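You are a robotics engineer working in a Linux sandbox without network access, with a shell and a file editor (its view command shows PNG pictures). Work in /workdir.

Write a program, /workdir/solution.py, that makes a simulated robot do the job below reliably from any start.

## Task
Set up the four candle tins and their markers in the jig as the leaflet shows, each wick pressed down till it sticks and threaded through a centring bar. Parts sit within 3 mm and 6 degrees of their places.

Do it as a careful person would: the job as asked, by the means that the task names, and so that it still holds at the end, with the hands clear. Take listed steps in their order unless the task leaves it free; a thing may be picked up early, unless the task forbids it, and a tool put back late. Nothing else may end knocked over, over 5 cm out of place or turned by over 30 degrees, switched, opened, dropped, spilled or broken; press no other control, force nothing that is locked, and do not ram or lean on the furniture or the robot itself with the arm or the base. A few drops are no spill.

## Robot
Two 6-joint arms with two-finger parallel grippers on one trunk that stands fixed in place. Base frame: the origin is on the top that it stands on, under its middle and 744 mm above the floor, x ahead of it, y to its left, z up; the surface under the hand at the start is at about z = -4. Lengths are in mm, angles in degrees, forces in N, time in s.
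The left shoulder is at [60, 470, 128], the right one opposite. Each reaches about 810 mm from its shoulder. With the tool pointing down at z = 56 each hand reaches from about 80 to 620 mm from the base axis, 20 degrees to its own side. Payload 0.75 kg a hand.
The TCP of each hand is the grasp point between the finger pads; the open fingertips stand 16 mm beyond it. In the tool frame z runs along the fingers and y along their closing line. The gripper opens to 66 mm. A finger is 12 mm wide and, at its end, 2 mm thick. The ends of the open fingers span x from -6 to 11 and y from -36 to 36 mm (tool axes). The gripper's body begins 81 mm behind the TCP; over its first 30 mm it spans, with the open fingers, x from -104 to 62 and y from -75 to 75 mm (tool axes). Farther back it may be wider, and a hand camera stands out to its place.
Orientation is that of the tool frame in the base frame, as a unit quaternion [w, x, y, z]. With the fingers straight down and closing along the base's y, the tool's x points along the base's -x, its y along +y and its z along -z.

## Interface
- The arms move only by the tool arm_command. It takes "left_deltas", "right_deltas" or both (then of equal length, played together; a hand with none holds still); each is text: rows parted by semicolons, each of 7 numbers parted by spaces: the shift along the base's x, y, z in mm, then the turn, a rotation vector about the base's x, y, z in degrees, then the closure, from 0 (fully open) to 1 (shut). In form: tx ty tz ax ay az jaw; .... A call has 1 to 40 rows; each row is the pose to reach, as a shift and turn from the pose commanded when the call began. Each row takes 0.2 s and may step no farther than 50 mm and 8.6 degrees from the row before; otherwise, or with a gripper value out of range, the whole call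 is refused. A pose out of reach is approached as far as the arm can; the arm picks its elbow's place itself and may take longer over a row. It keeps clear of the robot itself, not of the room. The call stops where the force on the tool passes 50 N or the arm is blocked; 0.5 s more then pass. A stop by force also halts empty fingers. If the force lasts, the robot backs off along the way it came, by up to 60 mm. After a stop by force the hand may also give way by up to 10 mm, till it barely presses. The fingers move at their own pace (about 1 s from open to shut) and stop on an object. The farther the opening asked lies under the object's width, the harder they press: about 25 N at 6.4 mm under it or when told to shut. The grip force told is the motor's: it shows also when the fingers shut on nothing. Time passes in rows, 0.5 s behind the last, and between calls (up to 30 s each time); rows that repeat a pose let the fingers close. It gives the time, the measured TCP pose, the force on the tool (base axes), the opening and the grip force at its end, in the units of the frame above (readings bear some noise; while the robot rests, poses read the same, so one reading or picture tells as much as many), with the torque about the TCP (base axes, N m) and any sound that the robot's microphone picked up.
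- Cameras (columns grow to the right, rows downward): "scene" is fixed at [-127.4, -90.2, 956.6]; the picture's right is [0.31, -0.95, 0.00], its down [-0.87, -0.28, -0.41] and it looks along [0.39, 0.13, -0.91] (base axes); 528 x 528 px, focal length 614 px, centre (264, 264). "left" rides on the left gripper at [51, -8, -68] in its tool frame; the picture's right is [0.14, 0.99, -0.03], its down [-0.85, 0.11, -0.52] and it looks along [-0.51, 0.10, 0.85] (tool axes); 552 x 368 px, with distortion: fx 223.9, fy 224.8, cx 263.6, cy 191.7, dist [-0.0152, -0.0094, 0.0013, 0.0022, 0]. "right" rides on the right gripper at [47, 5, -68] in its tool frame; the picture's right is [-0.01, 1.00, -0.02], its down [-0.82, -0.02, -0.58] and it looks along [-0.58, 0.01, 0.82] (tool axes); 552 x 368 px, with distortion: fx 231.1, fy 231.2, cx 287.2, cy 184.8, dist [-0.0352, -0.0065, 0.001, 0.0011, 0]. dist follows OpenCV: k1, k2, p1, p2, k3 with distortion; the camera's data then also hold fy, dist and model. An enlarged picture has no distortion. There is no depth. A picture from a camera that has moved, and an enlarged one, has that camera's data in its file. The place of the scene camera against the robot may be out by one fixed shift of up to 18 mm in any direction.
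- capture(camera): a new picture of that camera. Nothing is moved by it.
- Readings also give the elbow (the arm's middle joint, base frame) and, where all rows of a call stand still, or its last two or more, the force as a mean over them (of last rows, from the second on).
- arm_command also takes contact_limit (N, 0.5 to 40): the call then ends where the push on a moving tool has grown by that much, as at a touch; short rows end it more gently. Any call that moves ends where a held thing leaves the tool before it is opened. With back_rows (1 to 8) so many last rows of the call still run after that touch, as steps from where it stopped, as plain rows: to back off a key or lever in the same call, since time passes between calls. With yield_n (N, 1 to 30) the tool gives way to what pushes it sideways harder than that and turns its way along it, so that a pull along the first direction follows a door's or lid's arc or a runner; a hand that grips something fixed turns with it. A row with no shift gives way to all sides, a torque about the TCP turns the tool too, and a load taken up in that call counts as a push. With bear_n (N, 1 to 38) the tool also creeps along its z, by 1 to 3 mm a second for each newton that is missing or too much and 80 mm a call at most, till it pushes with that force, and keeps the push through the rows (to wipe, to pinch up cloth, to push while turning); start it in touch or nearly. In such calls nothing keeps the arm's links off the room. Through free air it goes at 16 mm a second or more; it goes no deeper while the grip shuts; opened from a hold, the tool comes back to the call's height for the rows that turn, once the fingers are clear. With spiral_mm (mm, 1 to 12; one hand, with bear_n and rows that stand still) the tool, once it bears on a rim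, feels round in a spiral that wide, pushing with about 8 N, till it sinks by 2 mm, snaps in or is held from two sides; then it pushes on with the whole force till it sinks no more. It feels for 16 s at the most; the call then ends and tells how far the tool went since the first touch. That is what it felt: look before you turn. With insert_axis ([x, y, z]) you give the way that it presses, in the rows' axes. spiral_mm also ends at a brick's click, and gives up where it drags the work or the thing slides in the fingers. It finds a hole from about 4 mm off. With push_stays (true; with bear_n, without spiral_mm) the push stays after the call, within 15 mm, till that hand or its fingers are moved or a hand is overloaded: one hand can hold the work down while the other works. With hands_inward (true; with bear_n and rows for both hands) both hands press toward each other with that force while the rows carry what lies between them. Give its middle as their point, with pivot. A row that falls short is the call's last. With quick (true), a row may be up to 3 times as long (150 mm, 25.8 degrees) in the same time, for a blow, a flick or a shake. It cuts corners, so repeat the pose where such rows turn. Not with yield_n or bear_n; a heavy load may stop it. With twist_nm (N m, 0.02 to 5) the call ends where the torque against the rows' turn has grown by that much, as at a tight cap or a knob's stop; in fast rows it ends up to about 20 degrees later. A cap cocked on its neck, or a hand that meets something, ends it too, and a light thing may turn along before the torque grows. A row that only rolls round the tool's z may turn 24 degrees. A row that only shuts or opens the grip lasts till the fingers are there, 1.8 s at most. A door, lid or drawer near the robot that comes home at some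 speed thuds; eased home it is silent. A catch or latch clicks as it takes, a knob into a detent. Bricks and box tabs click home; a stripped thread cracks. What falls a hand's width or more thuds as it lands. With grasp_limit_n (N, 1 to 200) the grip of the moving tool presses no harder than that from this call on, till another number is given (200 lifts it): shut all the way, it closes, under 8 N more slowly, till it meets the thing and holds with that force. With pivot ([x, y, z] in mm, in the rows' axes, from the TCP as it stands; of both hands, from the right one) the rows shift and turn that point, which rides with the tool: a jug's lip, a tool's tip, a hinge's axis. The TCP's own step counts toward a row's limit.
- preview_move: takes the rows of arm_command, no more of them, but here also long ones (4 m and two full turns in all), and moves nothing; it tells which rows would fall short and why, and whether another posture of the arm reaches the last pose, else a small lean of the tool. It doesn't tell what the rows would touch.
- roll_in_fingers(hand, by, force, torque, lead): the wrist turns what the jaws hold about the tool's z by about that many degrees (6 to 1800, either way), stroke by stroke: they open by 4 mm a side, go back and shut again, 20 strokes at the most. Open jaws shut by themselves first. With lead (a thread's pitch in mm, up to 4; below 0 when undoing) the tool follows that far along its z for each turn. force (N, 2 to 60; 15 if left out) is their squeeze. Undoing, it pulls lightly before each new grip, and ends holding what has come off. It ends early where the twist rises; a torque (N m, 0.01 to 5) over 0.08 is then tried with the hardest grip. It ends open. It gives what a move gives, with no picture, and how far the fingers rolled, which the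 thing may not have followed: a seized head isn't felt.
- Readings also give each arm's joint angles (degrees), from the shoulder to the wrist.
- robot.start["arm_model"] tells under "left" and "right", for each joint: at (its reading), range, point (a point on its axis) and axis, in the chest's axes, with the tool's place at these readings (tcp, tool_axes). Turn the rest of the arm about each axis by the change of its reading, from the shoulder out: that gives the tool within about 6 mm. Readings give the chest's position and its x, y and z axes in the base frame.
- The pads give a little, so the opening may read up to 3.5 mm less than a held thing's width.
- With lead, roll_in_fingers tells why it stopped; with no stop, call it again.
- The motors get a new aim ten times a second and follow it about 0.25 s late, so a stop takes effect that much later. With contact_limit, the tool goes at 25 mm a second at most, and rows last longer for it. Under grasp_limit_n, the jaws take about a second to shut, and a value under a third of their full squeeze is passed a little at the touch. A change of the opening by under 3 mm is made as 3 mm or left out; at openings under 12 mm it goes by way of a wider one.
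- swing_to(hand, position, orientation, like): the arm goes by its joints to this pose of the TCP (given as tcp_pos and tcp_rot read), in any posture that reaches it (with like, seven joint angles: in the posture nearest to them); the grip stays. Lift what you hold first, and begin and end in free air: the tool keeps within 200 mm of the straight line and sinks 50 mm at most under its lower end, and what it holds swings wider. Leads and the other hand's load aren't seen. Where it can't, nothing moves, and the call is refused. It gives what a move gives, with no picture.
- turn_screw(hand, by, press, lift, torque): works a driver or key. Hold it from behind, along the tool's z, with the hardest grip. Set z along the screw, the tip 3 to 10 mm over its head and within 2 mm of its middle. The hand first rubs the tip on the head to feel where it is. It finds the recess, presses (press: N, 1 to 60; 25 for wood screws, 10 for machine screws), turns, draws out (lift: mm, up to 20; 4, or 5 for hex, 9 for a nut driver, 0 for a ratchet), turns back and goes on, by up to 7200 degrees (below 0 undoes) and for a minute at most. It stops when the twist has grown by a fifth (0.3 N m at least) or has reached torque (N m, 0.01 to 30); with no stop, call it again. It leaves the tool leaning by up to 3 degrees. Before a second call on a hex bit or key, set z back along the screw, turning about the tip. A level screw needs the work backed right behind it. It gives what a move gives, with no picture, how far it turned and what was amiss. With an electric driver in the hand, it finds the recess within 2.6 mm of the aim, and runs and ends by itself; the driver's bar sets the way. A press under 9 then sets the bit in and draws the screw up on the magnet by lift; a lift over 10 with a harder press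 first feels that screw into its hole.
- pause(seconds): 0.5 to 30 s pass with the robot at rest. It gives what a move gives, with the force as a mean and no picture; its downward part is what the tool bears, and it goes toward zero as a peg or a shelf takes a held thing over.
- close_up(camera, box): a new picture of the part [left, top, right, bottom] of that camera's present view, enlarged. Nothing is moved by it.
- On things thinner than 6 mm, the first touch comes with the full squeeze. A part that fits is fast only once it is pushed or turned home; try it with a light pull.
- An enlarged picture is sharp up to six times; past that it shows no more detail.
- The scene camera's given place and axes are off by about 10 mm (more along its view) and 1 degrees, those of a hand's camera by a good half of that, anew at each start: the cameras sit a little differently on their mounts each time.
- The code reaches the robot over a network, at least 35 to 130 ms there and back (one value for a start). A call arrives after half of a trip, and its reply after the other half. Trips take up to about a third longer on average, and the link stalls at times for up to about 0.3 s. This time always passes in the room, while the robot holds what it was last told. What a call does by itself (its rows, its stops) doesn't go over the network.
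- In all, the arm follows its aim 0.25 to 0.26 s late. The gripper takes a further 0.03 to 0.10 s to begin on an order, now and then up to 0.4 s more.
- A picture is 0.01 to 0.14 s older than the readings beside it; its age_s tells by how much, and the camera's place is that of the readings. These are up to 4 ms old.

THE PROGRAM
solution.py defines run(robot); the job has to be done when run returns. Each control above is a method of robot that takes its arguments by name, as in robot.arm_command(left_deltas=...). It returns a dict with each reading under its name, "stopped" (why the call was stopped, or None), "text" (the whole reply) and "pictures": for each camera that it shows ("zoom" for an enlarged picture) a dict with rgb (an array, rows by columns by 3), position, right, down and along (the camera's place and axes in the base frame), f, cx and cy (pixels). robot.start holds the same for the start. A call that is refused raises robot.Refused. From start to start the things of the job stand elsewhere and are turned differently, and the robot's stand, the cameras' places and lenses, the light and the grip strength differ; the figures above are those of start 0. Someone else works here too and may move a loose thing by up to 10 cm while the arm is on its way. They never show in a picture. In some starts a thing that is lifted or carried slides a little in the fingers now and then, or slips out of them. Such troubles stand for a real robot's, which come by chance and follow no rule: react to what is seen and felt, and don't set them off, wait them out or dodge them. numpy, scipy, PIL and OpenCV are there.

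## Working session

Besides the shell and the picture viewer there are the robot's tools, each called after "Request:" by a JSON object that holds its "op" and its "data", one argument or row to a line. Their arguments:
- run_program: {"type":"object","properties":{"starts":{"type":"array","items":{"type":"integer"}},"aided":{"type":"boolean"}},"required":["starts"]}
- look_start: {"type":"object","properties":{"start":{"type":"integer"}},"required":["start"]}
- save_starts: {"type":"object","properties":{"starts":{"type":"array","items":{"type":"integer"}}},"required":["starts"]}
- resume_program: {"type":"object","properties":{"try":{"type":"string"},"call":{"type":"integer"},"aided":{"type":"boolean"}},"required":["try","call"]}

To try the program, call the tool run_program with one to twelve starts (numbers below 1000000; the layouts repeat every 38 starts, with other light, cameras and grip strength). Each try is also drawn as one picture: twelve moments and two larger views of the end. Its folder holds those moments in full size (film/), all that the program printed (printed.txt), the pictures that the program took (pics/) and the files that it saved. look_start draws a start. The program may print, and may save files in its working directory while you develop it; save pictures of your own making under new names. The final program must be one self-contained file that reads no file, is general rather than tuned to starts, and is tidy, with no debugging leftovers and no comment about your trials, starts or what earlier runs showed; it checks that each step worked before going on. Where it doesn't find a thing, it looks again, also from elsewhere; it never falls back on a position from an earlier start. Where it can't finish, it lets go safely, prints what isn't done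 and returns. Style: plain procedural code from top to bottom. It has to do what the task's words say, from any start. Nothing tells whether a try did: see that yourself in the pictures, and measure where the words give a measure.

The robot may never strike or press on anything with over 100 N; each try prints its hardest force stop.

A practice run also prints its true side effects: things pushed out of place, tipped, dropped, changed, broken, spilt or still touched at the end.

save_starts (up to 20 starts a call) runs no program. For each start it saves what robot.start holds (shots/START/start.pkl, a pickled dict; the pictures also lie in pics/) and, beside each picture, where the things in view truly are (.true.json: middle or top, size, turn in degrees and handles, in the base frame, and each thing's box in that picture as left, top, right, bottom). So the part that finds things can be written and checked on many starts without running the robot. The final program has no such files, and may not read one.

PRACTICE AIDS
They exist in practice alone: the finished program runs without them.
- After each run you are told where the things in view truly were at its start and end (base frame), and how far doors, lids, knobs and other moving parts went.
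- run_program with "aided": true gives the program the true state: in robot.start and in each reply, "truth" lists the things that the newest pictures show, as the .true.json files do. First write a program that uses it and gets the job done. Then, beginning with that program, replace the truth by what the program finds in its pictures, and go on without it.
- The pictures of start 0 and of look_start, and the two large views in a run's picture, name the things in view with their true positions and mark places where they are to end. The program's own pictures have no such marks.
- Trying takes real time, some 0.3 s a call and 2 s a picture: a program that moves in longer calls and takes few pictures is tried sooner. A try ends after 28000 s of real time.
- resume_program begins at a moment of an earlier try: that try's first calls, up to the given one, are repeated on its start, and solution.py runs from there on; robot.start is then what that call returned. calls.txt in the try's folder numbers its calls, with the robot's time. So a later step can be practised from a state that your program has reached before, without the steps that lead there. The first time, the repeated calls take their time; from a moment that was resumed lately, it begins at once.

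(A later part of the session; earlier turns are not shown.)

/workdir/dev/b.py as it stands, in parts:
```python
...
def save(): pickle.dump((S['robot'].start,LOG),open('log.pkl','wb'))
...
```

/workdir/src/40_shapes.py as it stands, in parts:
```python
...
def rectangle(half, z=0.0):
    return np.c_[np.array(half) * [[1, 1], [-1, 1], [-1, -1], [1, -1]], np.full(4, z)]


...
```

View /tmp/m.png

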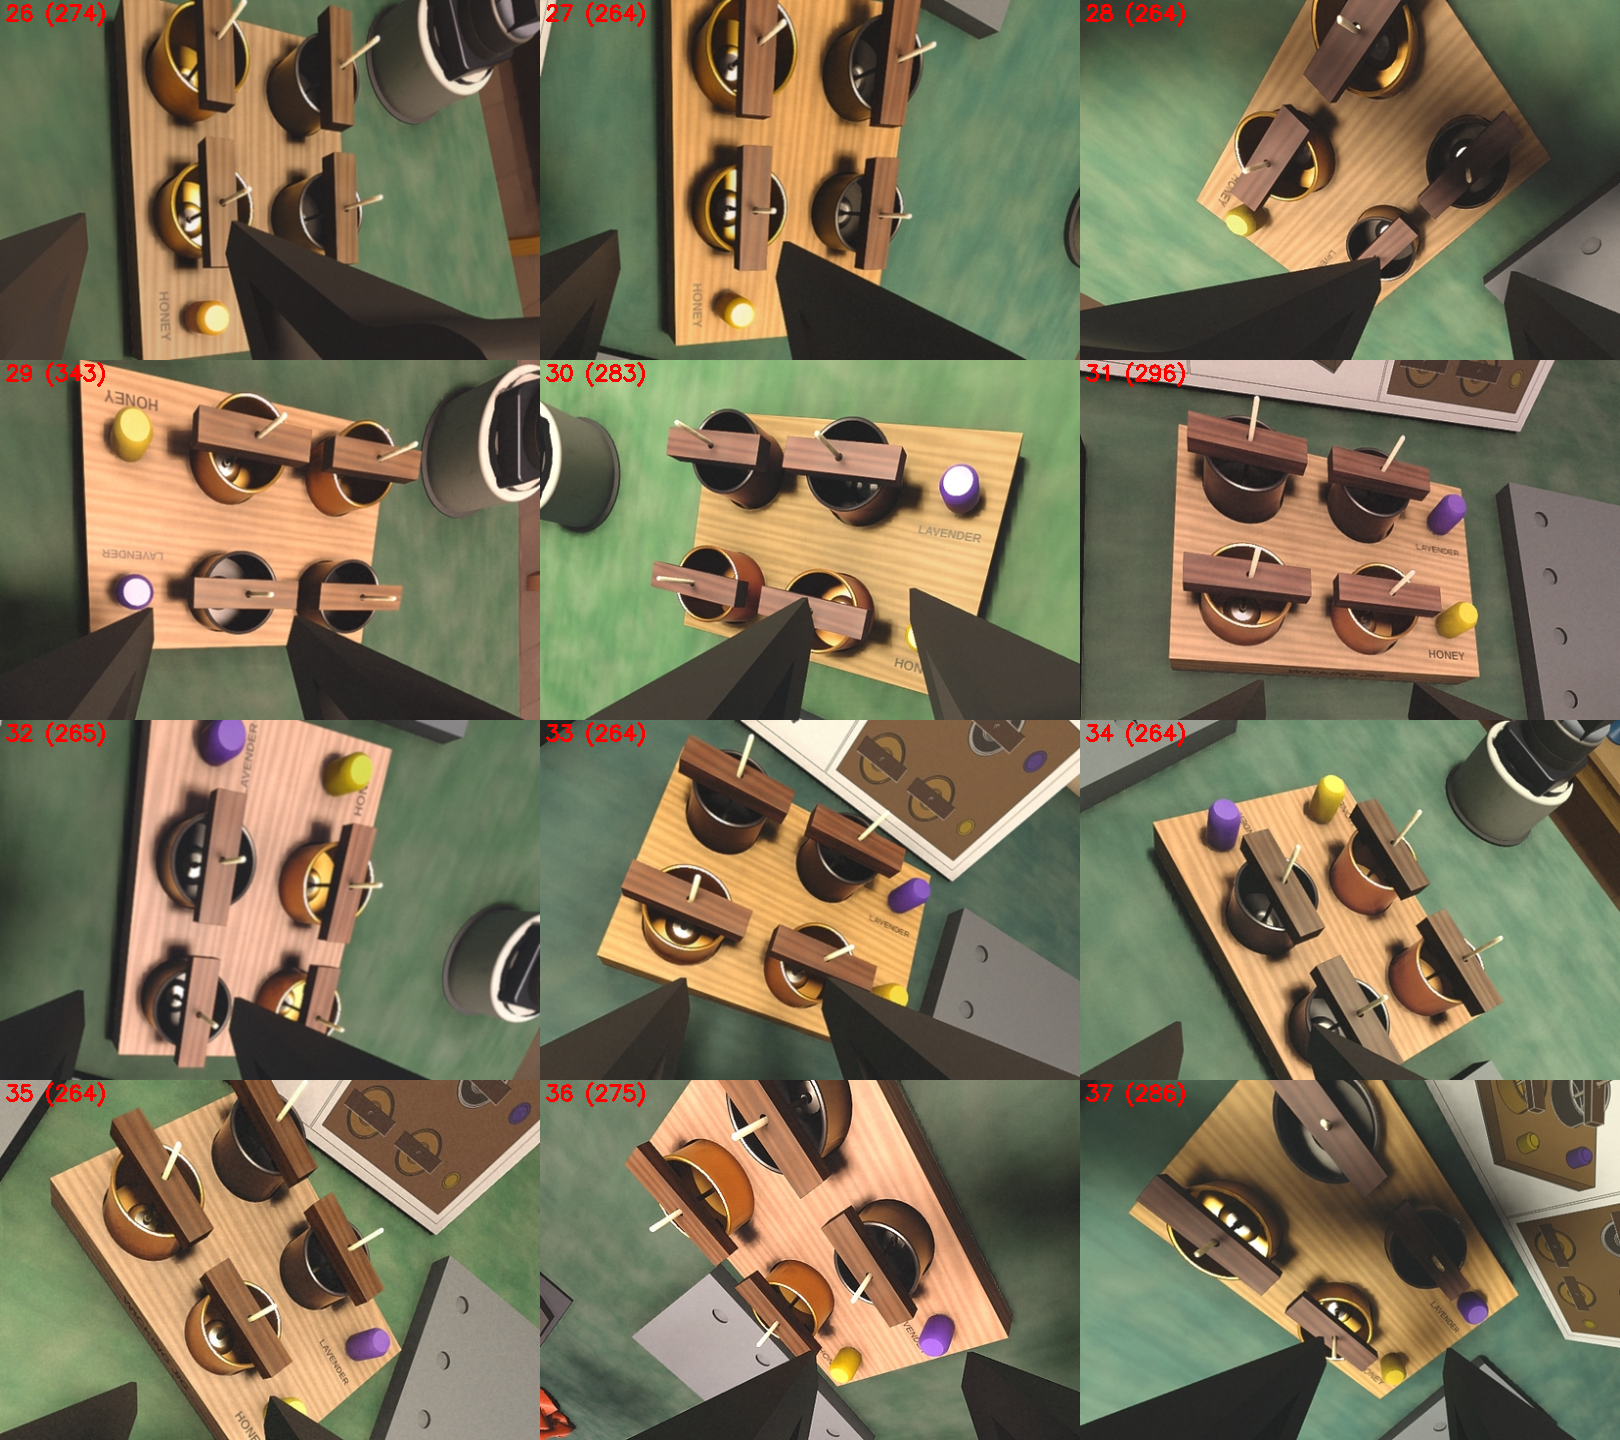

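```bash
cd /workdir && md5sum solution.py && wc -l solution.py && ls && ls runs | tail -20 && ls runs/021_start29 && for d in runs/021_start*; do [ -d $d ] && echo $d $(wc -l < $d/calls.txt) $(ls $d/pics/*.png 2>/dev/null | wc -l) $(wc -c < $d/printed.txt); done
```

```text
38c1125cc772b9e07bbcaf12d88e2d30  solution.py
1680 solution.py
build.sh
dev
log.txt
mont.py
pics
runs
shots
solution.py
src
start0
019_start48
019_start62
019_start79
019_start82
020_start78
020_start79
020_start82
020_start84
021_start26
021_start27
021_start28
021_start29
021_start30
021_start31
021_start32
021_start33
021_start34
021_start35
021_start36
021_start37
calls.txt
film
film.png
pics
printed.txt
solution.py
runs/021_start26 718 277 0
runs/021_start27 687 267 0
runs/021_start28 678 267 0
runs/021_start29 908 346 0
runs/021_start30 756 286 0
runs/021_start31 767 299 0
runs/021_start32 699 268 0
runs/021_start33 738 267 0
runs/021_start34 700 267 0
runs/021_start35 674 267 0
runs/021_start36 716 278 0
runs/021_start37 743 289 0
```

```bash
cd /workdir && head -c 3000 runs/021_start29/calls.txt; echo; grep -n "^def " solution.py
```

```text
1 0.8 s swing_to
2 1.5 s swing_to
3 4.7 s arm_command
4 7.9 s arm_command
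5 10.7 s arm_command
6 10.7 s close_up
7 13.7 s arm_command
8 16.7 s arm_command
9 16.8 s close_up
10 21.4 s arm_command
11 21.5 s close_up
12 23.3 s arm_command
13 23.4 s close_up
14 26.3 s arm_command
15 26.3 s close_up
16 29.8 s arm_command
17 29.9 s close_up
18 33.5 s arm_command
19 33.6 s close_up
20 36.0 s arm_command
21 36.1 s close_up
22 39.5 s arm_command
23 39.6 s close_up
24 44.1 s arm_command
25 44.1 s close_up
26 48.6 s arm_command
27 48.6 s close_up
28 50.6 s arm_command
29 50.6 s close_up
30 53.5 s arm_command
31 53.5 s close_up
32 55.6 s arm_command
33 55.6 s close_up
34 57.7 s arm_command
35 57.8 s close_up
36 62.3 s arm_command
37 65.5 s arm_command
38 65.5 s close_up
39 70.4 s arm_command
40 70.5 s close_up
41 72.4 s arm_command
42 72.4 s close_up
43 74.3 s arm_command
44 74.3 s close_up
45 76.8 s arm_command
46 76.8 s close_up
47 78.9 s arm_command
48 79.0 s close_up
49 85.6 s arm_command
50 85.7 s close_up
51 87.9 s arm_command
52 88.0 s close_up
53 91.0 s arm_command
54 91.1 s close_up
55 95.0 s arm_command
56 95.1 s close_up
57 96.9 s arm_command
58 97.0 s close_up
59 99.6 s arm_command
60 99.7 s close_up
61 101.7 s arm_command
62 101.8 s close_up
63 104.0 s arm_command
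64 104.1 s close_up
65 108.9 s arm_command
66 110.9 s arm_command
67 111.0 s close_up
68 116.8 s arm_command
69 116.8 s close_up
70 122.2 s arm_command
71 122.3 s close_up
72 124.5 s arm_command
73 124.5 s close_up
74 128.7 s arm_command
75 128.7 s close_up
76 131.1 s arm_command
77 131.2 s close_up
78 133.2 s arm_command
79 133.2 s close_up
80 136.8 s arm_command
81 136.9 s close_up
82 139.3 s arm_command
83 139.4 s close_up
84 142.2 s arm_command
85 142.2 s close_up
86 145.6 s arm_command
87 145.7 s close_up
88 147.9 s arm_command
89 147.9 s close_up
90 150.7 s arm_command
91 153.9 s arm_command
92 154.0 s close_up
93 157.4 s arm_command
94 157.4 s close_up
95 161.4 s arm_command
96 161.5 s close_up
97 163.5 s arm_command
98 163.5 s close_up
99 166.5 s arm_command
100 166.6 s close_up
101 170.4 s arm_command
102 170.5 s close_up
103 173.3 s arm_command
104 173.4 s close_up
105 176.2 s arm_command
106 176.2 s close_up
107 179.2 s arm_command
108 179.3 s close_up
109 181.3 s arm_command
110 181.4 s close_up
111 185.8 s arm_command
112 185.9 s close_up
113 189.1 s arm_command
114 189.2 s close_up
115 193.6 s arm_command
116 196.4 s arm_command
117 196.4 s close_up
118 200.2 s arm_command
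119 200.3 s close_up
120 202.7 s arm_command
121 202.8 s close_up
122 234.8 s arm_command
123 234.8 s close_up
124 238.1 s arm_command
125 238.1 s close_up
126 240.4 s arm_command
127 240.5 s close_up
128 245.1 s arm_command
129 245.1 s close_up
130 247.3 s arm_command
131 247.4 s close_up
132 250.6 s arm_command
133 250.7 s close_up
134 255.4 s arm_command
135 255.4 s close_up
136 257.9 s arm_command
137 257.9 s close_up
138 261.7 s arm_command
139 261.8 s close_up
140 267.2 s arm_command
141 271.1 s a
27:def shift(x=0.0, y=0.0, z=0.0):
34:def turn(axis, angle):
44:def to_pose(vector):
51:def to_vector(pose):
55:def carry(pose, points):
63:def unit(vectors):
67:def angle_between(a, b):
71:def heading(vector):
75:def level(pose, height):
79:def pointing(yaw, pitch=0.0, roll=0.0):
94:def links(joints):
104:def joint_axes(joints):
111:def levers(joints, point):
117:def weight_torque(joints):
125:def tool_pose(hand, joints=None):
131:def joints_for(hand, tool):
146:def joint_margin(joints):
150:def take_readings(reply):
162:def aim_for(hand, joints, way):
168:def command(control, **arguments):
178:def anchor(hand):
188:def send(hand, aims):
209:def follow(hand, path, rest=0, learn=True):
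222:def timed(hand, corners, pace):
236:def glide(hand, tool, pace=12.0, learn=True):
246:def set_grip(hand, opening):
254:def wake(robot):
275:def given_pose(picture):
281:def camera_pose(hand, tool):
285:def project(view, points):
290:def inside(view, pixels, border=2):
294:def sample(image, pixels):
302:def shoot(hand, points, margin):
322:def solid(*corners):
334:def box(xs, ys, zs):
338:def lathe(*profile):
343:def beyond(body, points):
348:def gaps(movers, obstacles, most=40.0):
366:def hidden(eyes, points, obstacles):
399:def finger_solids(tools, opening):
403:def arm_solids(hand, joints, opening):
409:def other_arm_solids(hand):
413:def thing_solids(kind, pose):
421:def standing_solids(*kinds):
426:def fixed_solids():
431:def wall_solids():
437:def surroundings(*without):
446:def clearance(hand, joints, opening, held=None, without=None):
482:def scale_of(kind):
486:def line_edge(start, end, outward, spacing=3.0):
494:def ring_edge(corners, spacing=3.0):
500:def rectangle(half, z=0.0):
504:def circle_edge(centre, radius, count):
509:def jig_edges(eye):
523:def flank_edges(eye, radius, low, high, spacing=3.0):
531:def half_of(eye, circle, side):
536:def end_edge(eye, radius, z, count, facing):
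542:def seen_through(eye, edge, radius, z):
549:def tin_edges(eye):
556:def marker_edges(eye):
564:def wick_edges(eye):
569:def block_edges(corners, spacing):
583:def bar_edges(eye):
589:def board_edges(eye):
593:def leaflet_edges(eye):
603:def slopes(view, red_only):
614:def screened(view, points, screens=()):
620:def seen_edges(kind, pose, view, screens):
636:def match_edges(kind, pose, view, reach, screens):
661:def fit(kind, pose, views, reaches, leeway=(50, 50, 50, 30, 30, 30), screens=(), expected=None):
691:def covered(view, screens=()):
700:def edge_distances(view):
712:def agreement(kind, pose, moves, views, tolerance, screens=None, stride=1):
733:def track(kind, pose, views, leeway, screens=()):
744:def rough_matches(kind, views, poses, moves, tolerance):
755:def route_cost(hand, corners):
771:def travel(hand, tool, pace=38):
792:def viewpoints(hand, target, nearest, farthest, count):
805:def face(hand, target, earlier, distance, slant=33):
817:def nearer_hand(point):
821:def parking(hand):
826:def park(*hands):
832:def look_round(target, margin, count, distance=230):
849:def jig_corners():
853:def from_above(view, image, frame, half, step):
861:def best_rectangle(image, frame, step, half_size, yaws):
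876:def spot_jig(view, guess, half, yaws, least_share=0.66):
891:def find_jig():
905:def calibration_poses(hand):
924:def calibration_misses(values, sightings, jig):
940:def calibrate():
997:def things(*sorts):
1001:def loose(*sorts):
1005:def missing(sort):
1009:def forget(thing):
1013:def over_jig(points, border=0):
1017:def warmth_of(kind, pose, views):
1026:def is_plain(kind, pose, views):
1036:def is_shut(pose, views):
1048:def sort_tins():
1056:def is_free(kind, poses):
1064:def note(kind, pose, views):
1078:def ranked(kind, finds, views, screens):
1086:def sweep(what, views, places):
1105:def attitudes(kind):
1117:def identify(kind, place, views):
1140:def contrast(view, sort):
1151:def hunt(sort, views, middle, radius):
1186:def examine(part):
1193:def find_parts(views, middle, radius):
1205:def survey():
1218:def seek(sort, place):
1249:def grips(kind):
1260:def spins(kind):
1265:def backed(tools, distance):
1271:def tool_costs(hand, tools, widths, without=None):
1288:def opening_for(hand, tool, width, without=None):
1295:def grip_costs(kind, poses, tools, widths, without=None):
1301:def rests(kind):
1317:def plan(parts, seat):
1351:def holding(hand):
1355:def is_at(kind, pose, goal, distance, angle):
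1361:def settle(hand, tool, tolerance):
1370:def take(move):
1396:def jig_as_seen(hand):
1405:def move_jig(pose):
1413:def follow_jig(hand):
1428:def screens_for(kind, part=None):
1433:def sight_held(hand, correction):
1451:def press(hand):
1462:def ease_in(hand, tool, entry):
1477:def lower(hand, goal, final, correction):
1498:def let_go(hand):
1508:def put(hand, goal, final):
1533:def drag(part):
1568:def seats():
1580:def goal_of(seat):
1584:def open_seats():
1588:def set_aside(hand):
1598:def carry_out(move):
1615:def sits_in(part, seat, views=None):
1626:def fill(seat):
1648:def review():
1658:def run(robot):
```

```bash
cd /workdir && sed -n 1345,1680p solution.py
```

```text
# ---------------------------------------------------------------- taking and putting

ENTRY = {"tin": 15, "marker": 14, "wick": 6, "bar": 41}   # over its seat, where a part is about to touch


def holding(hand):
    return ARMS[hand]["width"] > 0.4


def is_at(kind, pose, goal, distance, angle):
    """Whether a part is near a goal, both in place and in the turn that matters for its kind."""
    twist = 90 - abs(90 - angle_between(pose[:3, 0], goal[:3, 0])) if kind == "bar" else 0
    return norm((pose - goal)[:3, 3]) < distance and max(angle_between(pose[:3, 2], goal[:3, 2]), twist) < angle


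def settle(hand, tool, tolerance):
    """Steers the tool to a pose, asking a little less at each try. False if something is in the way."""
    for count in range(14):
        miss = norm((tool_pose(hand) - tool) @ [PAD_X, 0, 30, 1] * [1, 1, 0.5, 0])
        if miss < tolerance * 1.12 ** count or miss > 8 or not follow(hand, [joints_for(hand, tool)]):
            break
    return miss < 2.5


def take(move):
    """Picks a part up as planned. False, with the hand empty, if it isn't where it was or the grip is wrong."""
    hand, part, kind, width = (move[key] for key in ("hand", "part", "kind", "width"))
    tool = move["start"] @ inv(move["hold"])
    park(OTHER[hand])
    opening = opening_for(hand, tool, width, part)
    set_grip(hand, opening)
    if not travel(hand, backed(tool, HOVER)):
        return False
    view = shoot(hand, part["pose"][:3, 3], 50)
    pose, share = fit(kind, part["pose"], [view], (3, 2, 1, 0.8), (0.3, 0.3, 0.3, 0.1, 0.1, 0.1), surroundings(part))
    if share < 0.4 or not is_at(kind, pose, part["pose"], 3, 3):
        return False
    tool = shift(*(pose - part["pose"])[:2, 3]) @ tool
    gripped = glide(hand, tool, learn=False) and settle(hand, tool, 0.9) and set_grip(hand, 0)
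    gripped = gripped and holding(hand) and -4 < ARMS[hand]["width"] - width < 1.5 and not WORLD["stuck"]
    if gripped:
        x, _, z = carry(inv(tool_pose(hand)), tool[:3, 3])
        ARMS[hand]["held"] = dict(move, hold=shift(x, 0, z) @ move["hold"])
        forget(part)
    else:
        set_grip(hand, opening)
    glide(hand, backed(tool, HOVER), 16)
    return gripped


def jig_as_seen(hand):
    """The jig's pose as this hand's camera has it from where it is, or None if the jig isn't where it was."""
    loads = [placed for other in HANDS if ARMS[other]["held"]
             for placed in thing_solids(ARMS[other]["held"]["kind"], tool_pose(other) @ ARMS[other]["held"]["hold"])]
    pose, share = fit("jig", WORLD["jig"], [shoot(hand, jig_corners(), 10)], (8, 5, 3, 2, 1, 1),
                      (2, 2, 1, 0.1, 0.1, 0.5), surroundings(things("jig")[0]) + loads)
    return pose if share > 0.5 else None


def move_jig(pose):
    """Notes a new pose for the jig and all that sits in it."""
    for thing in WORLD["things"]:
        if "seat" in thing or thing["kind"] == "jig":
            thing["pose"] = pose @ inv(WORLD["jig"]) @ thing["pose"]
    WORLD["jig"] = pose


def follow_jig(hand):
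    """Looks for the jig round where it was."""
    old, views = WORLD["jig"], []
    for _ in range(4):
        face(hand, old[:3, 3], views, 330)
        views.append(shoot(hand, old[:3, 3], 250))
        pose = spot_jig(views[-1], old, 270, np.arange(-44, 45, 4), 0.3)
        if pose is not None:
            move_jig(level(pose, old[2, 3]))
            pose = jig_as_seen(hand)
            move_jig(old if pose is None else level(pose, old[2, 3]))
        if pose is not None:
            return


def screens_for(kind, part=None):
    """What may hide a part. A wick's tab is seen down in the pocket."""
    return surroundings(part, *things("jig") * (kind == "wick"))


def sight_held(hand, correction):
    """Sees with both cameras how the part sits in the fingers. False if it isn't seen there.

    It can only slide between the pads, and is believed to have slid far only if that fits clearly better.
    """
    held, tool = ARMS[hand]["held"], tool_pose(hand)
    kind, pose, closing = held["kind"], tool @ held["hold"], abs(held["hold"][1, :3])
    own, other = (shoot(camera, pose[:3, 3], 32 if kind == "marker" else 48) for camera in (hand, OTHER[hand]))
    views = [dict(own, slack=0.3), dict(other, slack=0.7, pose=correction @ other["pose"])]
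    leeway = LEEWAY[kind] * np.r_[1 - 0.9 * closing, 0.1 + 0.9 * closing]
    finds = [fit(kind, pose, views, (3, 2, 1.3, 1, 0.8), 0.35 * leeway + 0.05, screens_for(kind))]
    finds += [track(kind, pose, views, times * leeway, screens_for(kind)) for times in (1.5, 4)]
    pose, share = finds[np.argmax([share - 0.1 * rank for rank, (_, share) in enumerate(finds)])]
    if share > 0.4:
        held["hold"] = inv(tool) @ pose
    return share > 0.4


def press(hand):
    """Pushes a wick straight down, harder and harder, till its pad is heard to stick."""
    joints = ARMS[hand]["joints"]
    torque = np.degrees(levers(joints, carry(links(joints)[-1], [PAD_X, 0, 10]))) @ UP / -1000
    for force in (4, 8, 13, 19, 26, 34):
        send(hand, [aim_for(hand, joints, np.clip(torque / 0.03, -1, 1)) + SAG * torque * force] * 6)
        if WORLD["stuck"]:
            break
    return WORLD["stuck"]


def ease_in(hand, tool, entry):
    """Lowers the part from where it's about to touch, stirring it a little if it catches. True if it went down."""
    for height in (entry - 9, -1.5) if entry > 9 else (-1.5,):
        aim = backed(tool, height)
        glide(hand, aim, 6, learn=False)
        for radius in (0.8, 1.6, None):
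            if (tool_pose(hand) - aim)[2, 3] < (2 if height > 0 else 4.5):
                break
            if radius is None:
                return False
            ring = carry(turn("z", np.arange(0, 360, 40)), [radius, 0, 0])
            follow(hand, list(joints_for(hand, shift(*np.r_[ring, [[0, 0, 0]]].T) @ aim)), learn=False)
    return True


def lower(hand, goal, final, correction):
    """One try at bringing the held part down to its goal. True if it's there, None if this grip won't do."""
    held = ARMS[hand]["held"]
    entry = ENTRY[held["kind"]] if final else 6
    for height in (HOVER, entry):
        seen = holding(hand) and (sight_held(hand, correction) or not final)
        tool = goal @ inv(held["hold"])
        joints = joints_for(hand, tool[None])
        if not seen or joint_margin(joints)[0] < -3 or clearance(hand, joints, held["width"])[0] < -2:
            return None
        if height == HOVER:
            glide(hand, backed(tool, HOVER))
            glide(hand, backed(tool, entry), learn=False)
    if not (settle(hand, backed(tool, entry), 0.5) and ease_in(hand, tool, entry)):
        return WORLD["stuck"]
    if final and held["kind"] == "wick":
        return press(hand)
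    sight_held(hand, correction)
    return is_at(held["kind"], tool_pose(hand) @ held["hold"], goal, 3.5, 5)


def let_go(hand):
    """Opens the fingers and draws them back. Gives the part, noted where it was left."""
    held, tool = ARMS[hand]["held"], tool_pose(hand)
    ARMS[hand]["held"] = None
    set_grip(hand, opening_for(hand, tool, held["width"]))
    glide(hand, backed(tool, HOVER), 16)
    WORLD["things"].append({**held["part"], "pose": tool @ held["hold"], "set down": True})
    return WORLD["things"][-1]


def put(hand, goal, final):
    """Carries the held part to a goal and lowers it there, with the other hand's camera watching."""
    held, correction = ARMS[hand]["held"], np.eye(4)
    if not (holding(hand) and travel(hand, backed(goal @ inv(held["hold"]), HOVER))):
        return False
    own_view = dict(pose=camera_pose(hand, tool_pose(hand)))
    face(OTHER[hand], goal[:3, 3] + 30 * UP, [own_view], 300, 58)
    if final:
        seen = [jig_as_seen(camera) for camera in (hand, OTHER[hand])]
        if all(pose is None or norm((pose - WORLD["jig"])[:2, 3]) > 5 for pose in seen):
            follow_jig(OTHER[hand])
            return False
        own, other = (WORLD["jig"] if pose is None else pose for pose in seen)
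        goal, correction = own @ inv(WORLD["jig"]) @ goal, own @ inv(other)
    height = tool_pose(hand)[2, 3]
    for _ in range(4):
        outcome = lower(hand, goal, final, correction)
        if outcome:
            return True
        glide(hand, shift(z=height - tool_pose(hand)[2, 3]) @ tool_pose(hand))
        if outcome is None:
            break
    return False


def drag(part):
    """Slides a part that can't be gripped to where it can, with the shut fingers pressing on its top."""
    kind, pose = part["kind"], part["pose"]
    line = pose[:3, 3] + np.outer(np.arange(50), UP)
    top = line[hidden(line + 50 * UP, line, thing_solids(kind, pose)).sum()]
    tools = pointing(np.arange(0, 360, 20)[:, None], np.array([-20, 0, 20, 40])).reshape(-1, 4, 4)
    tools = shift(*top) @ tools @ shift(-PAD_X, 0, -FINGERTIP)
    ways = shift(*carry(turn("z", np.arange(0, 360, 30) + WORLD["dice"].uniform(0, 30)), [32, 0, 0]).T)
    holds, widths, _ = grips(kind)
    ends = shift(*0.7 * ways[:, :3, 3].T) @ pose
    after = 10 * np.minimum(grip_costs(kind, ends, holds, widths, part), 30).mean((1, 2, 3))
    after += 30 * (gaps(thing_solids(kind, ways @ pose), surroundings(part)) < -2)
    costs = np.array([tool_costs(hand, tools, -5, part) + tool_costs(hand, ways[:, None] @ tools, -5, part)
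                      for hand in HANDS])
    hand, way, tool = np.unravel_index(np.argmin(costs + after[:, None]), costs.shape)
    hand, way, end, tool = HANDS[hand], ways[way], ends[way], tools[tool]
    if np.isfinite(costs.min()) and travel(hand, backed(tool, HOVER)):
        set_grip(hand, 0)
        for aim in (backed(tool, -5), backed(way @ tool, -5), backed(way @ tool, HOVER)):
            glide(hand, aim, 8, learn=False)
        set_grip(hand, 66)
        part["pose"] = end
    return part


# ---------------------------------------------------------------- the job

# The leaflet's steps: the sort of part for the jig's row at +y and for that at -y, the places, and the
# height of a part's middle over the jig's top.
STEPS = [("black tin", "gold tin", POCKETS, 8.7),
         ("wick", "wick", POCKETS, 28.7),
         ("bar", "bar", POCKETS, 33.0),
         ("purple marker", "yellow marker", HOLES, 7.5)]


def seats():
    """The sorts of part and their places in the jig's frame. Within a step, those far from the parts come first."""
    ordered = []
    for first, second, places, height in STEPS:
        step = [dict(sort=first if y > 0 else second, place=shift(*np.array([x, y, height]) * WORLD["scale"]))
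                for x, y in places]
        supply = np.mean([part["pose"][:3, 3] for part in things(first, second, "jig")], 0)
        shoulder = ARMS[nearer_hand(supply)]["shoulder"]
        ordered += sorted(step, key=lambda seat: -norm(goal_of(seat)[:3, 3] - shoulder))
    return ordered


def goal_of(seat):
    return WORLD["jig"] @ seat["place"]


def open_seats():
    return [seat for seat in WORLD["seats"] if not any(thing.get("seat") is seat for thing in WORLD["things"])]


def set_aside(hand):
    """Lowers the held part onto a free spot, or else back where it came from."""
    held = ARMS[hand]["held"]
    park(OTHER[hand])
    goals = (rests(held["kind"])[:, None] @ spins(held["kind"])).reshape(-1, 4, 4)
    costs = tool_costs(hand, goals @ inv(held["hold"]), held["width"])
    goals = [*goals[np.argsort(costs)[:min(3, np.isfinite(costs).sum())]], held["start"]]
    return any(put(hand, goal, False) for goal in goals)


def carry_out(move):
    """Takes a part and puts it down again. Gives it as it is thought to lie, or None if it slipped out."""
    hand, place = move["hand"], inv(WORLD["jig"]) @ move["goal"]
    if not take(move):
        return move["part"]
    if not any(put(hand, WORLD["jig"] @ place, move["final"]) for _ in range(2)):
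        set_grip(hand, 0)
        if holding(hand):
            set_aside(hand)
    if holding(hand):
        return let_go(hand)
    ARMS[hand]["held"] = None
    set_grip(hand, 66)
    seek(move["part"]["sort"], tool_pose(hand)[:3, 3])
    return None


def sits_in(part, seat, views=None):
    """Looks whether a part sits in a seat, in these views or in new ones from close by."""
    kind, goal = part["kind"], goal_of(seat)
    views = views or look_round(goal[:3, 3], 55, 3)
    pose, share = track(kind, goal, views, LEEWAY[kind], screens_for(kind, part))
    if share > GOOD_SHARE and is_at(kind, pose, goal, 3.5, 5) and not (kind == "tin" and is_shut(pose, views)):
        part["pose"] = pose
        return True
    return False


def fill(seat):
    """Brings a part into a seat, however many grips that takes. A part that lies loose on the jig comes first."""
    sort, WORLD["stuck"] = seat["sort"], False
    for attempt in range(12):
        if attempt in (4, 8) or not loose(sort):
            survey()
        parts = [part for part in loose(sort) if over_jig(part["pose"][:3, 3])] or loose(sort)
        if not parts:
            break
        park(*HANDS)
        move = plan(parts, goal_of(seat))
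        moved = carry_out(move) if move else drag(parts[attempt % len(parts)])
        for part in loose(sort):
            near = is_at(part["kind"], part["pose"], goal_of(seat), 8, 12)
            if near and (part.get("set down") and sits_in(part, seat) or WORLD["stuck"]):
                part["seat"] = seat
                return True
        if moved and not examine(moved):
            seek(sort, moved["pose"][:3, 3])
    return False


def review():
    """Looks over the jig. A part that is no longer in its seat counts as loose again; a wick has stuck for good."""
    follow_jig(nearer_hand(WORLD["jig"][:3, 3]))
    views = look_round(WORLD["jig"][:3, 3] + 20 * UP, 115, 4, 270)
    for part in [thing for thing in things("tin", "bar", "marker") if "seat" in thing]:
        if not (sits_in(part, part["seat"], views) or sits_in(part, part["seat"]) or sits_in(part, part["seat"])):
            if not examine(part):
                seek(part["sort"], part["pose"][:3, 3])


def run(robot):
    wake(robot)
    park(*HANDS)
    if not any(find_jig() and calibrate() for _ in range(3)):
        print("Nothing is done: the jig was not found.")
        return
    WORLD["things"].append(dict(kind="jig", sort="jig", pose=WORLD["jig"]))
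    for _ in range(3):
        if survey():
            break
    WORLD["surveyed"] = True
    WORLD["seats"] = seats()
    for _ in range(3):
        for seat in open_seats():
            if not fill(seat):
                break
        review()
        if not open_seats():
            break
    park(*HANDS)
    for seat in open_seats():
        x, y = seat["place"][:2, 3]
        print(f"Not done: the {seat['sort']} at x = {x:.0f}, y = {y:.0f} mm in the jig.")
```

View /workdir/runs/021_start29/film.png

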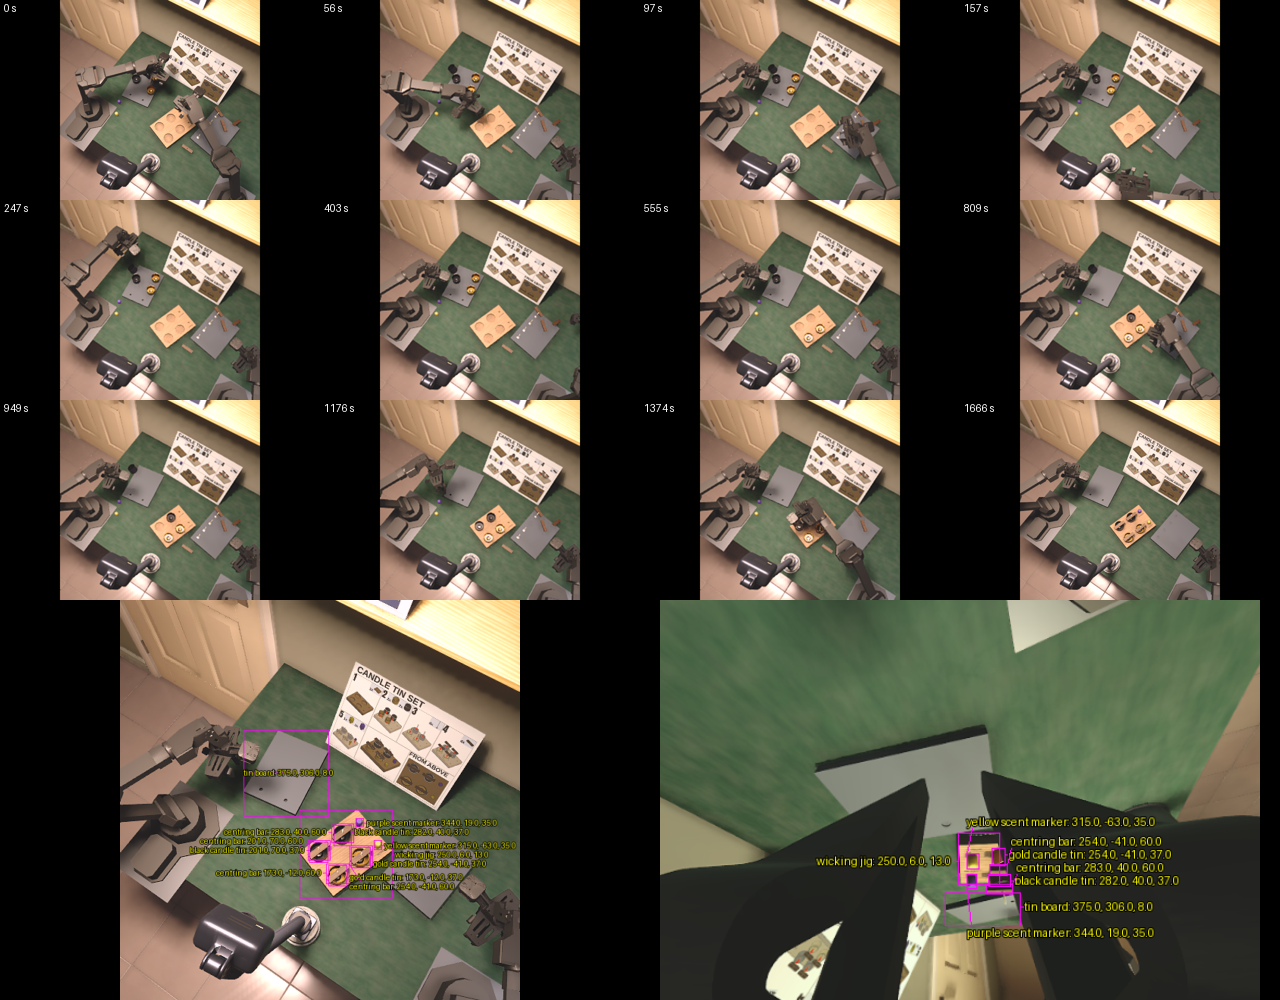

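```bash
cd /workdir && ls runs/021_start29/pics | head -12; cat mont.py; awk '{print $4}' runs/021_start29/calls.txt | sort | uniq -c; grep -v -E "s (arm_command|close_up|swing_to|capture)$" runs/021_start*/calls.txt | head -30
```

```text
000_left.json
000_left.png
000_right.json
000_right.png
000_scene.json
000_scene.png
007_zoom.json
007_zoom.png
011_zoom.json
011_zoom.png
014_zoom.json
014_zoom.png
import sys
from PIL import Image, ImageDraw
def mont(files,out,cols=3,scale=1.0,label=True):
    ims=[Image.open(f).convert('RGB') for f in files]
    w=max(i.width for i in ims); h=max(i.height for i in ims)
    w=int(w*scale);h=int(h*scale)
    rows=(len(ims)+cols-1)//cols
    M=Image.new('RGB',(w*cols,h*rows))
    for k,i in enumerate(ims):
        if scale!=1: i=i.resize((int(i.width*scale),int(i.height*scale)),Image.LANCZOS)
        if label:
            d=ImageDraw.Draw(i); t='/'.join(files[k].split('/')[-3:]).replace('pics/','').replace('.png','')
            d.rectangle((0,0,6*len(t)+4,12),fill=(0,0,0)); d.text((2,0),t,fill=(255,255,0))
        M.paste(i,(w*(k%cols),h*(k//cols)))
    M.save(out)
if __name__=='__main__':
    mont(sys.argv[3:],'/tmp/m.png',int(sys.argv[1]),float(sys.argv[2]))
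    561 arm_command
    343 close_up
      4 swing_to
```

```bash
cd /workdir && python3 - <<'E'
import glob,os
from mont import mont
calls={}
for l in open('runs/021_start29/calls.txt'):
    p=l.split(); calls[int(p[0])]=(float(p[1]),p[3])
cu=[(k,v[0]) for k,v in calls.items() if v[1]=='close_up']
files=sorted(glob.glob('runs/021_start29/pics/*_zoom.png'),key=lambda f:int(os.path.basename(f).split('_')[0]))
print(len(cu),len(files))
from PIL import Image, ImageDraw
sel=[(f,c) for f,c in zip(files,cu) if 545<c[1]<1030]
print(len(sel))
def sheet(sel,out,cols=10,s=160):
    rows=(len(sel)+cols-1)//cols
    M=Image.new('RGB',(cols*s,rows*s))
    for k,(f,c) in enumerate(sel):
        i=Image.open(f).convert('RGB'); i.thumbnail((s,s))
        d=ImageDraw.Draw(i); t=f"{c[0]} {c[1]:.0f}s"; d.rectangle((0,0,6*len(t)+4,12),fill=(0,0,0)); d.text((2,0),t,fill=(255,255,0))
        M.paste(i,(s*(k%cols),s*(k//cols)))
    M.save(out)
sheet(sel,'/tmp/s29.png')
E
ls runs/021_start29/film
```

```text
343 343
85
00_0s.png
01_56s.png
02_97s.png
03_157s.png
04_247s.png
05_403s.png
06_555s.png
07_809s.png
08_949s.png
09_1176s.png
10_1374s.png
11_1666s.png
```

View /tmp/s29.png

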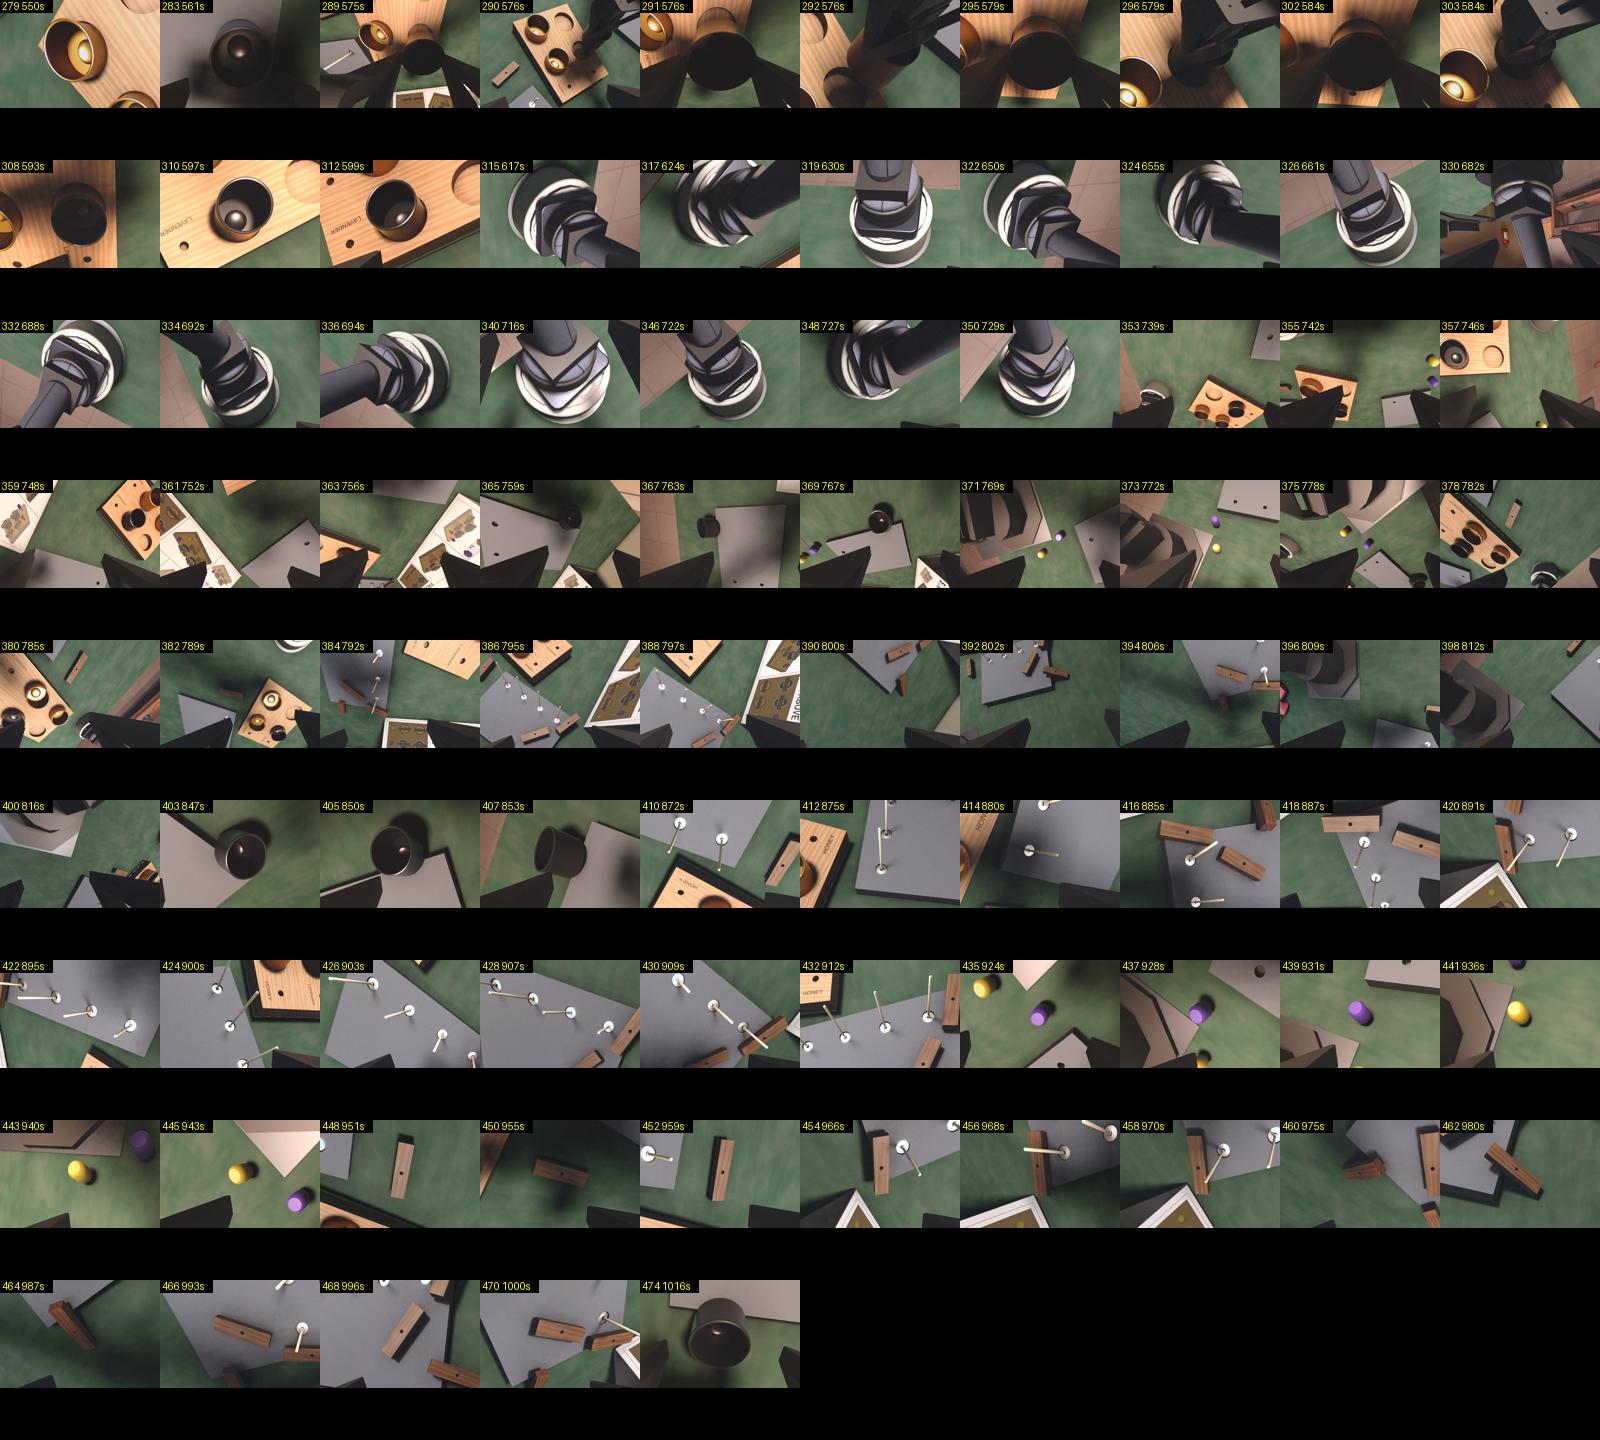

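```bash
cd /workdir && sed -n 310,355p runs/021_start29/calls.txt; cat build.sh; ls src dev
```

```text
310 596.9 s close_up
311 598.9 s arm_command
312 599.0 s close_up
313 603.9 s arm_command
314 616.6 s arm_command
315 616.6 s close_up
316 623.4 s arm_command
317 623.5 s close_up
318 629.4 s arm_command
319 629.5 s close_up
320 635.6 s arm_command
321 650.1 s arm_command
322 650.2 s close_up
323 655.2 s arm_command
324 655.3 s close_up
325 660.7 s arm_command
326 660.8 s close_up
327 667.3 s arm_command
328 677.5 s arm_command
329 681.4 s arm_command
330 681.5 s close_up
331 687.8 s arm_command
332 687.8 s close_up
333 691.6 s arm_command
334 691.6 s close_up
335 693.8 s arm_command
336 693.9 s close_up
337 701.4 s arm_command
338 710.6 s arm_command
339 715.7 s arm_command
340 715.8 s close_up
341 717.0 s arm_command
342 717.8 s swing_to
343 718.9 s arm_command
344 720.3 s arm_command
345 722.2 s arm_command
346 722.3 s close_up
347 726.8 s arm_command
348 726.9 s close_up
349 729.3 s arm_command
350 729.4 s close_up
351 737.0 s arm_command
352 738.8 s arm_command
353 738.9 s close_up
354 742.3 s arm_command
355 742.4 s close_up
#!/bin/sh
cd /workdir
python3 - "$@" <<'P'
import glob,sys
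open('solution.py','w').write('\n\n\n'.join(open(f).read().strip('\n') for f in sorted(glob.glob('src/*.py'))+sys.argv[1:])+'\n')
P
dev:
b.py
base0.py
cal1.py
cal2.py
cal3.py
cal4.py
cal5.py
cal6.py
cal_005_start0.pkl
cal_005_start10.pkl
cal_005_start9.pkl
colours.pkl
ed.py
exp1.py
exp2.py
exp3.py
fr1.py
hooks0.py
hooks1.py
hooks_drop.py
hooks_drop2.py
hooks_jig.py
kin0.py
leaf.py
lg.py
lib.py
mkresume.py
mkworlds.py
plot.py
poses0.pkl
poses1.pkl
showfit.py
sub.py
summ.py
summ2.py
t_bars.py
t_barsweep.py
t_bottom.py
t_drag.py
t_err.py
t_err2.py
t_feat.py
t_held.py
t_held2.py
t_hunt.py
t_id.py
t_idall.py
t_ident.py
t_idlog.py
t_ins.py
t_leaf.py
t_lying.py
t_mc.py
t_mc2.py
t_plan.py
t_rec.py
t_seed.py
t_sweep.py
t_tinface.py
t_tins.py
t_vote.py
t_wall.py
t_wall2.py
t_wall3.py
tmp_travel.py
tr.py
truth26.pkl
vis0.py
worlds0.pkl
worlds1.pkl

src:
10_geometry.py
20_arm.py
30_camera.py
35_solids.py
40_shapes.py
50_fit.py
60_travel.py
70_calib.py
75_find.py
80_plan.py
85_handle.py
90_job.py
```

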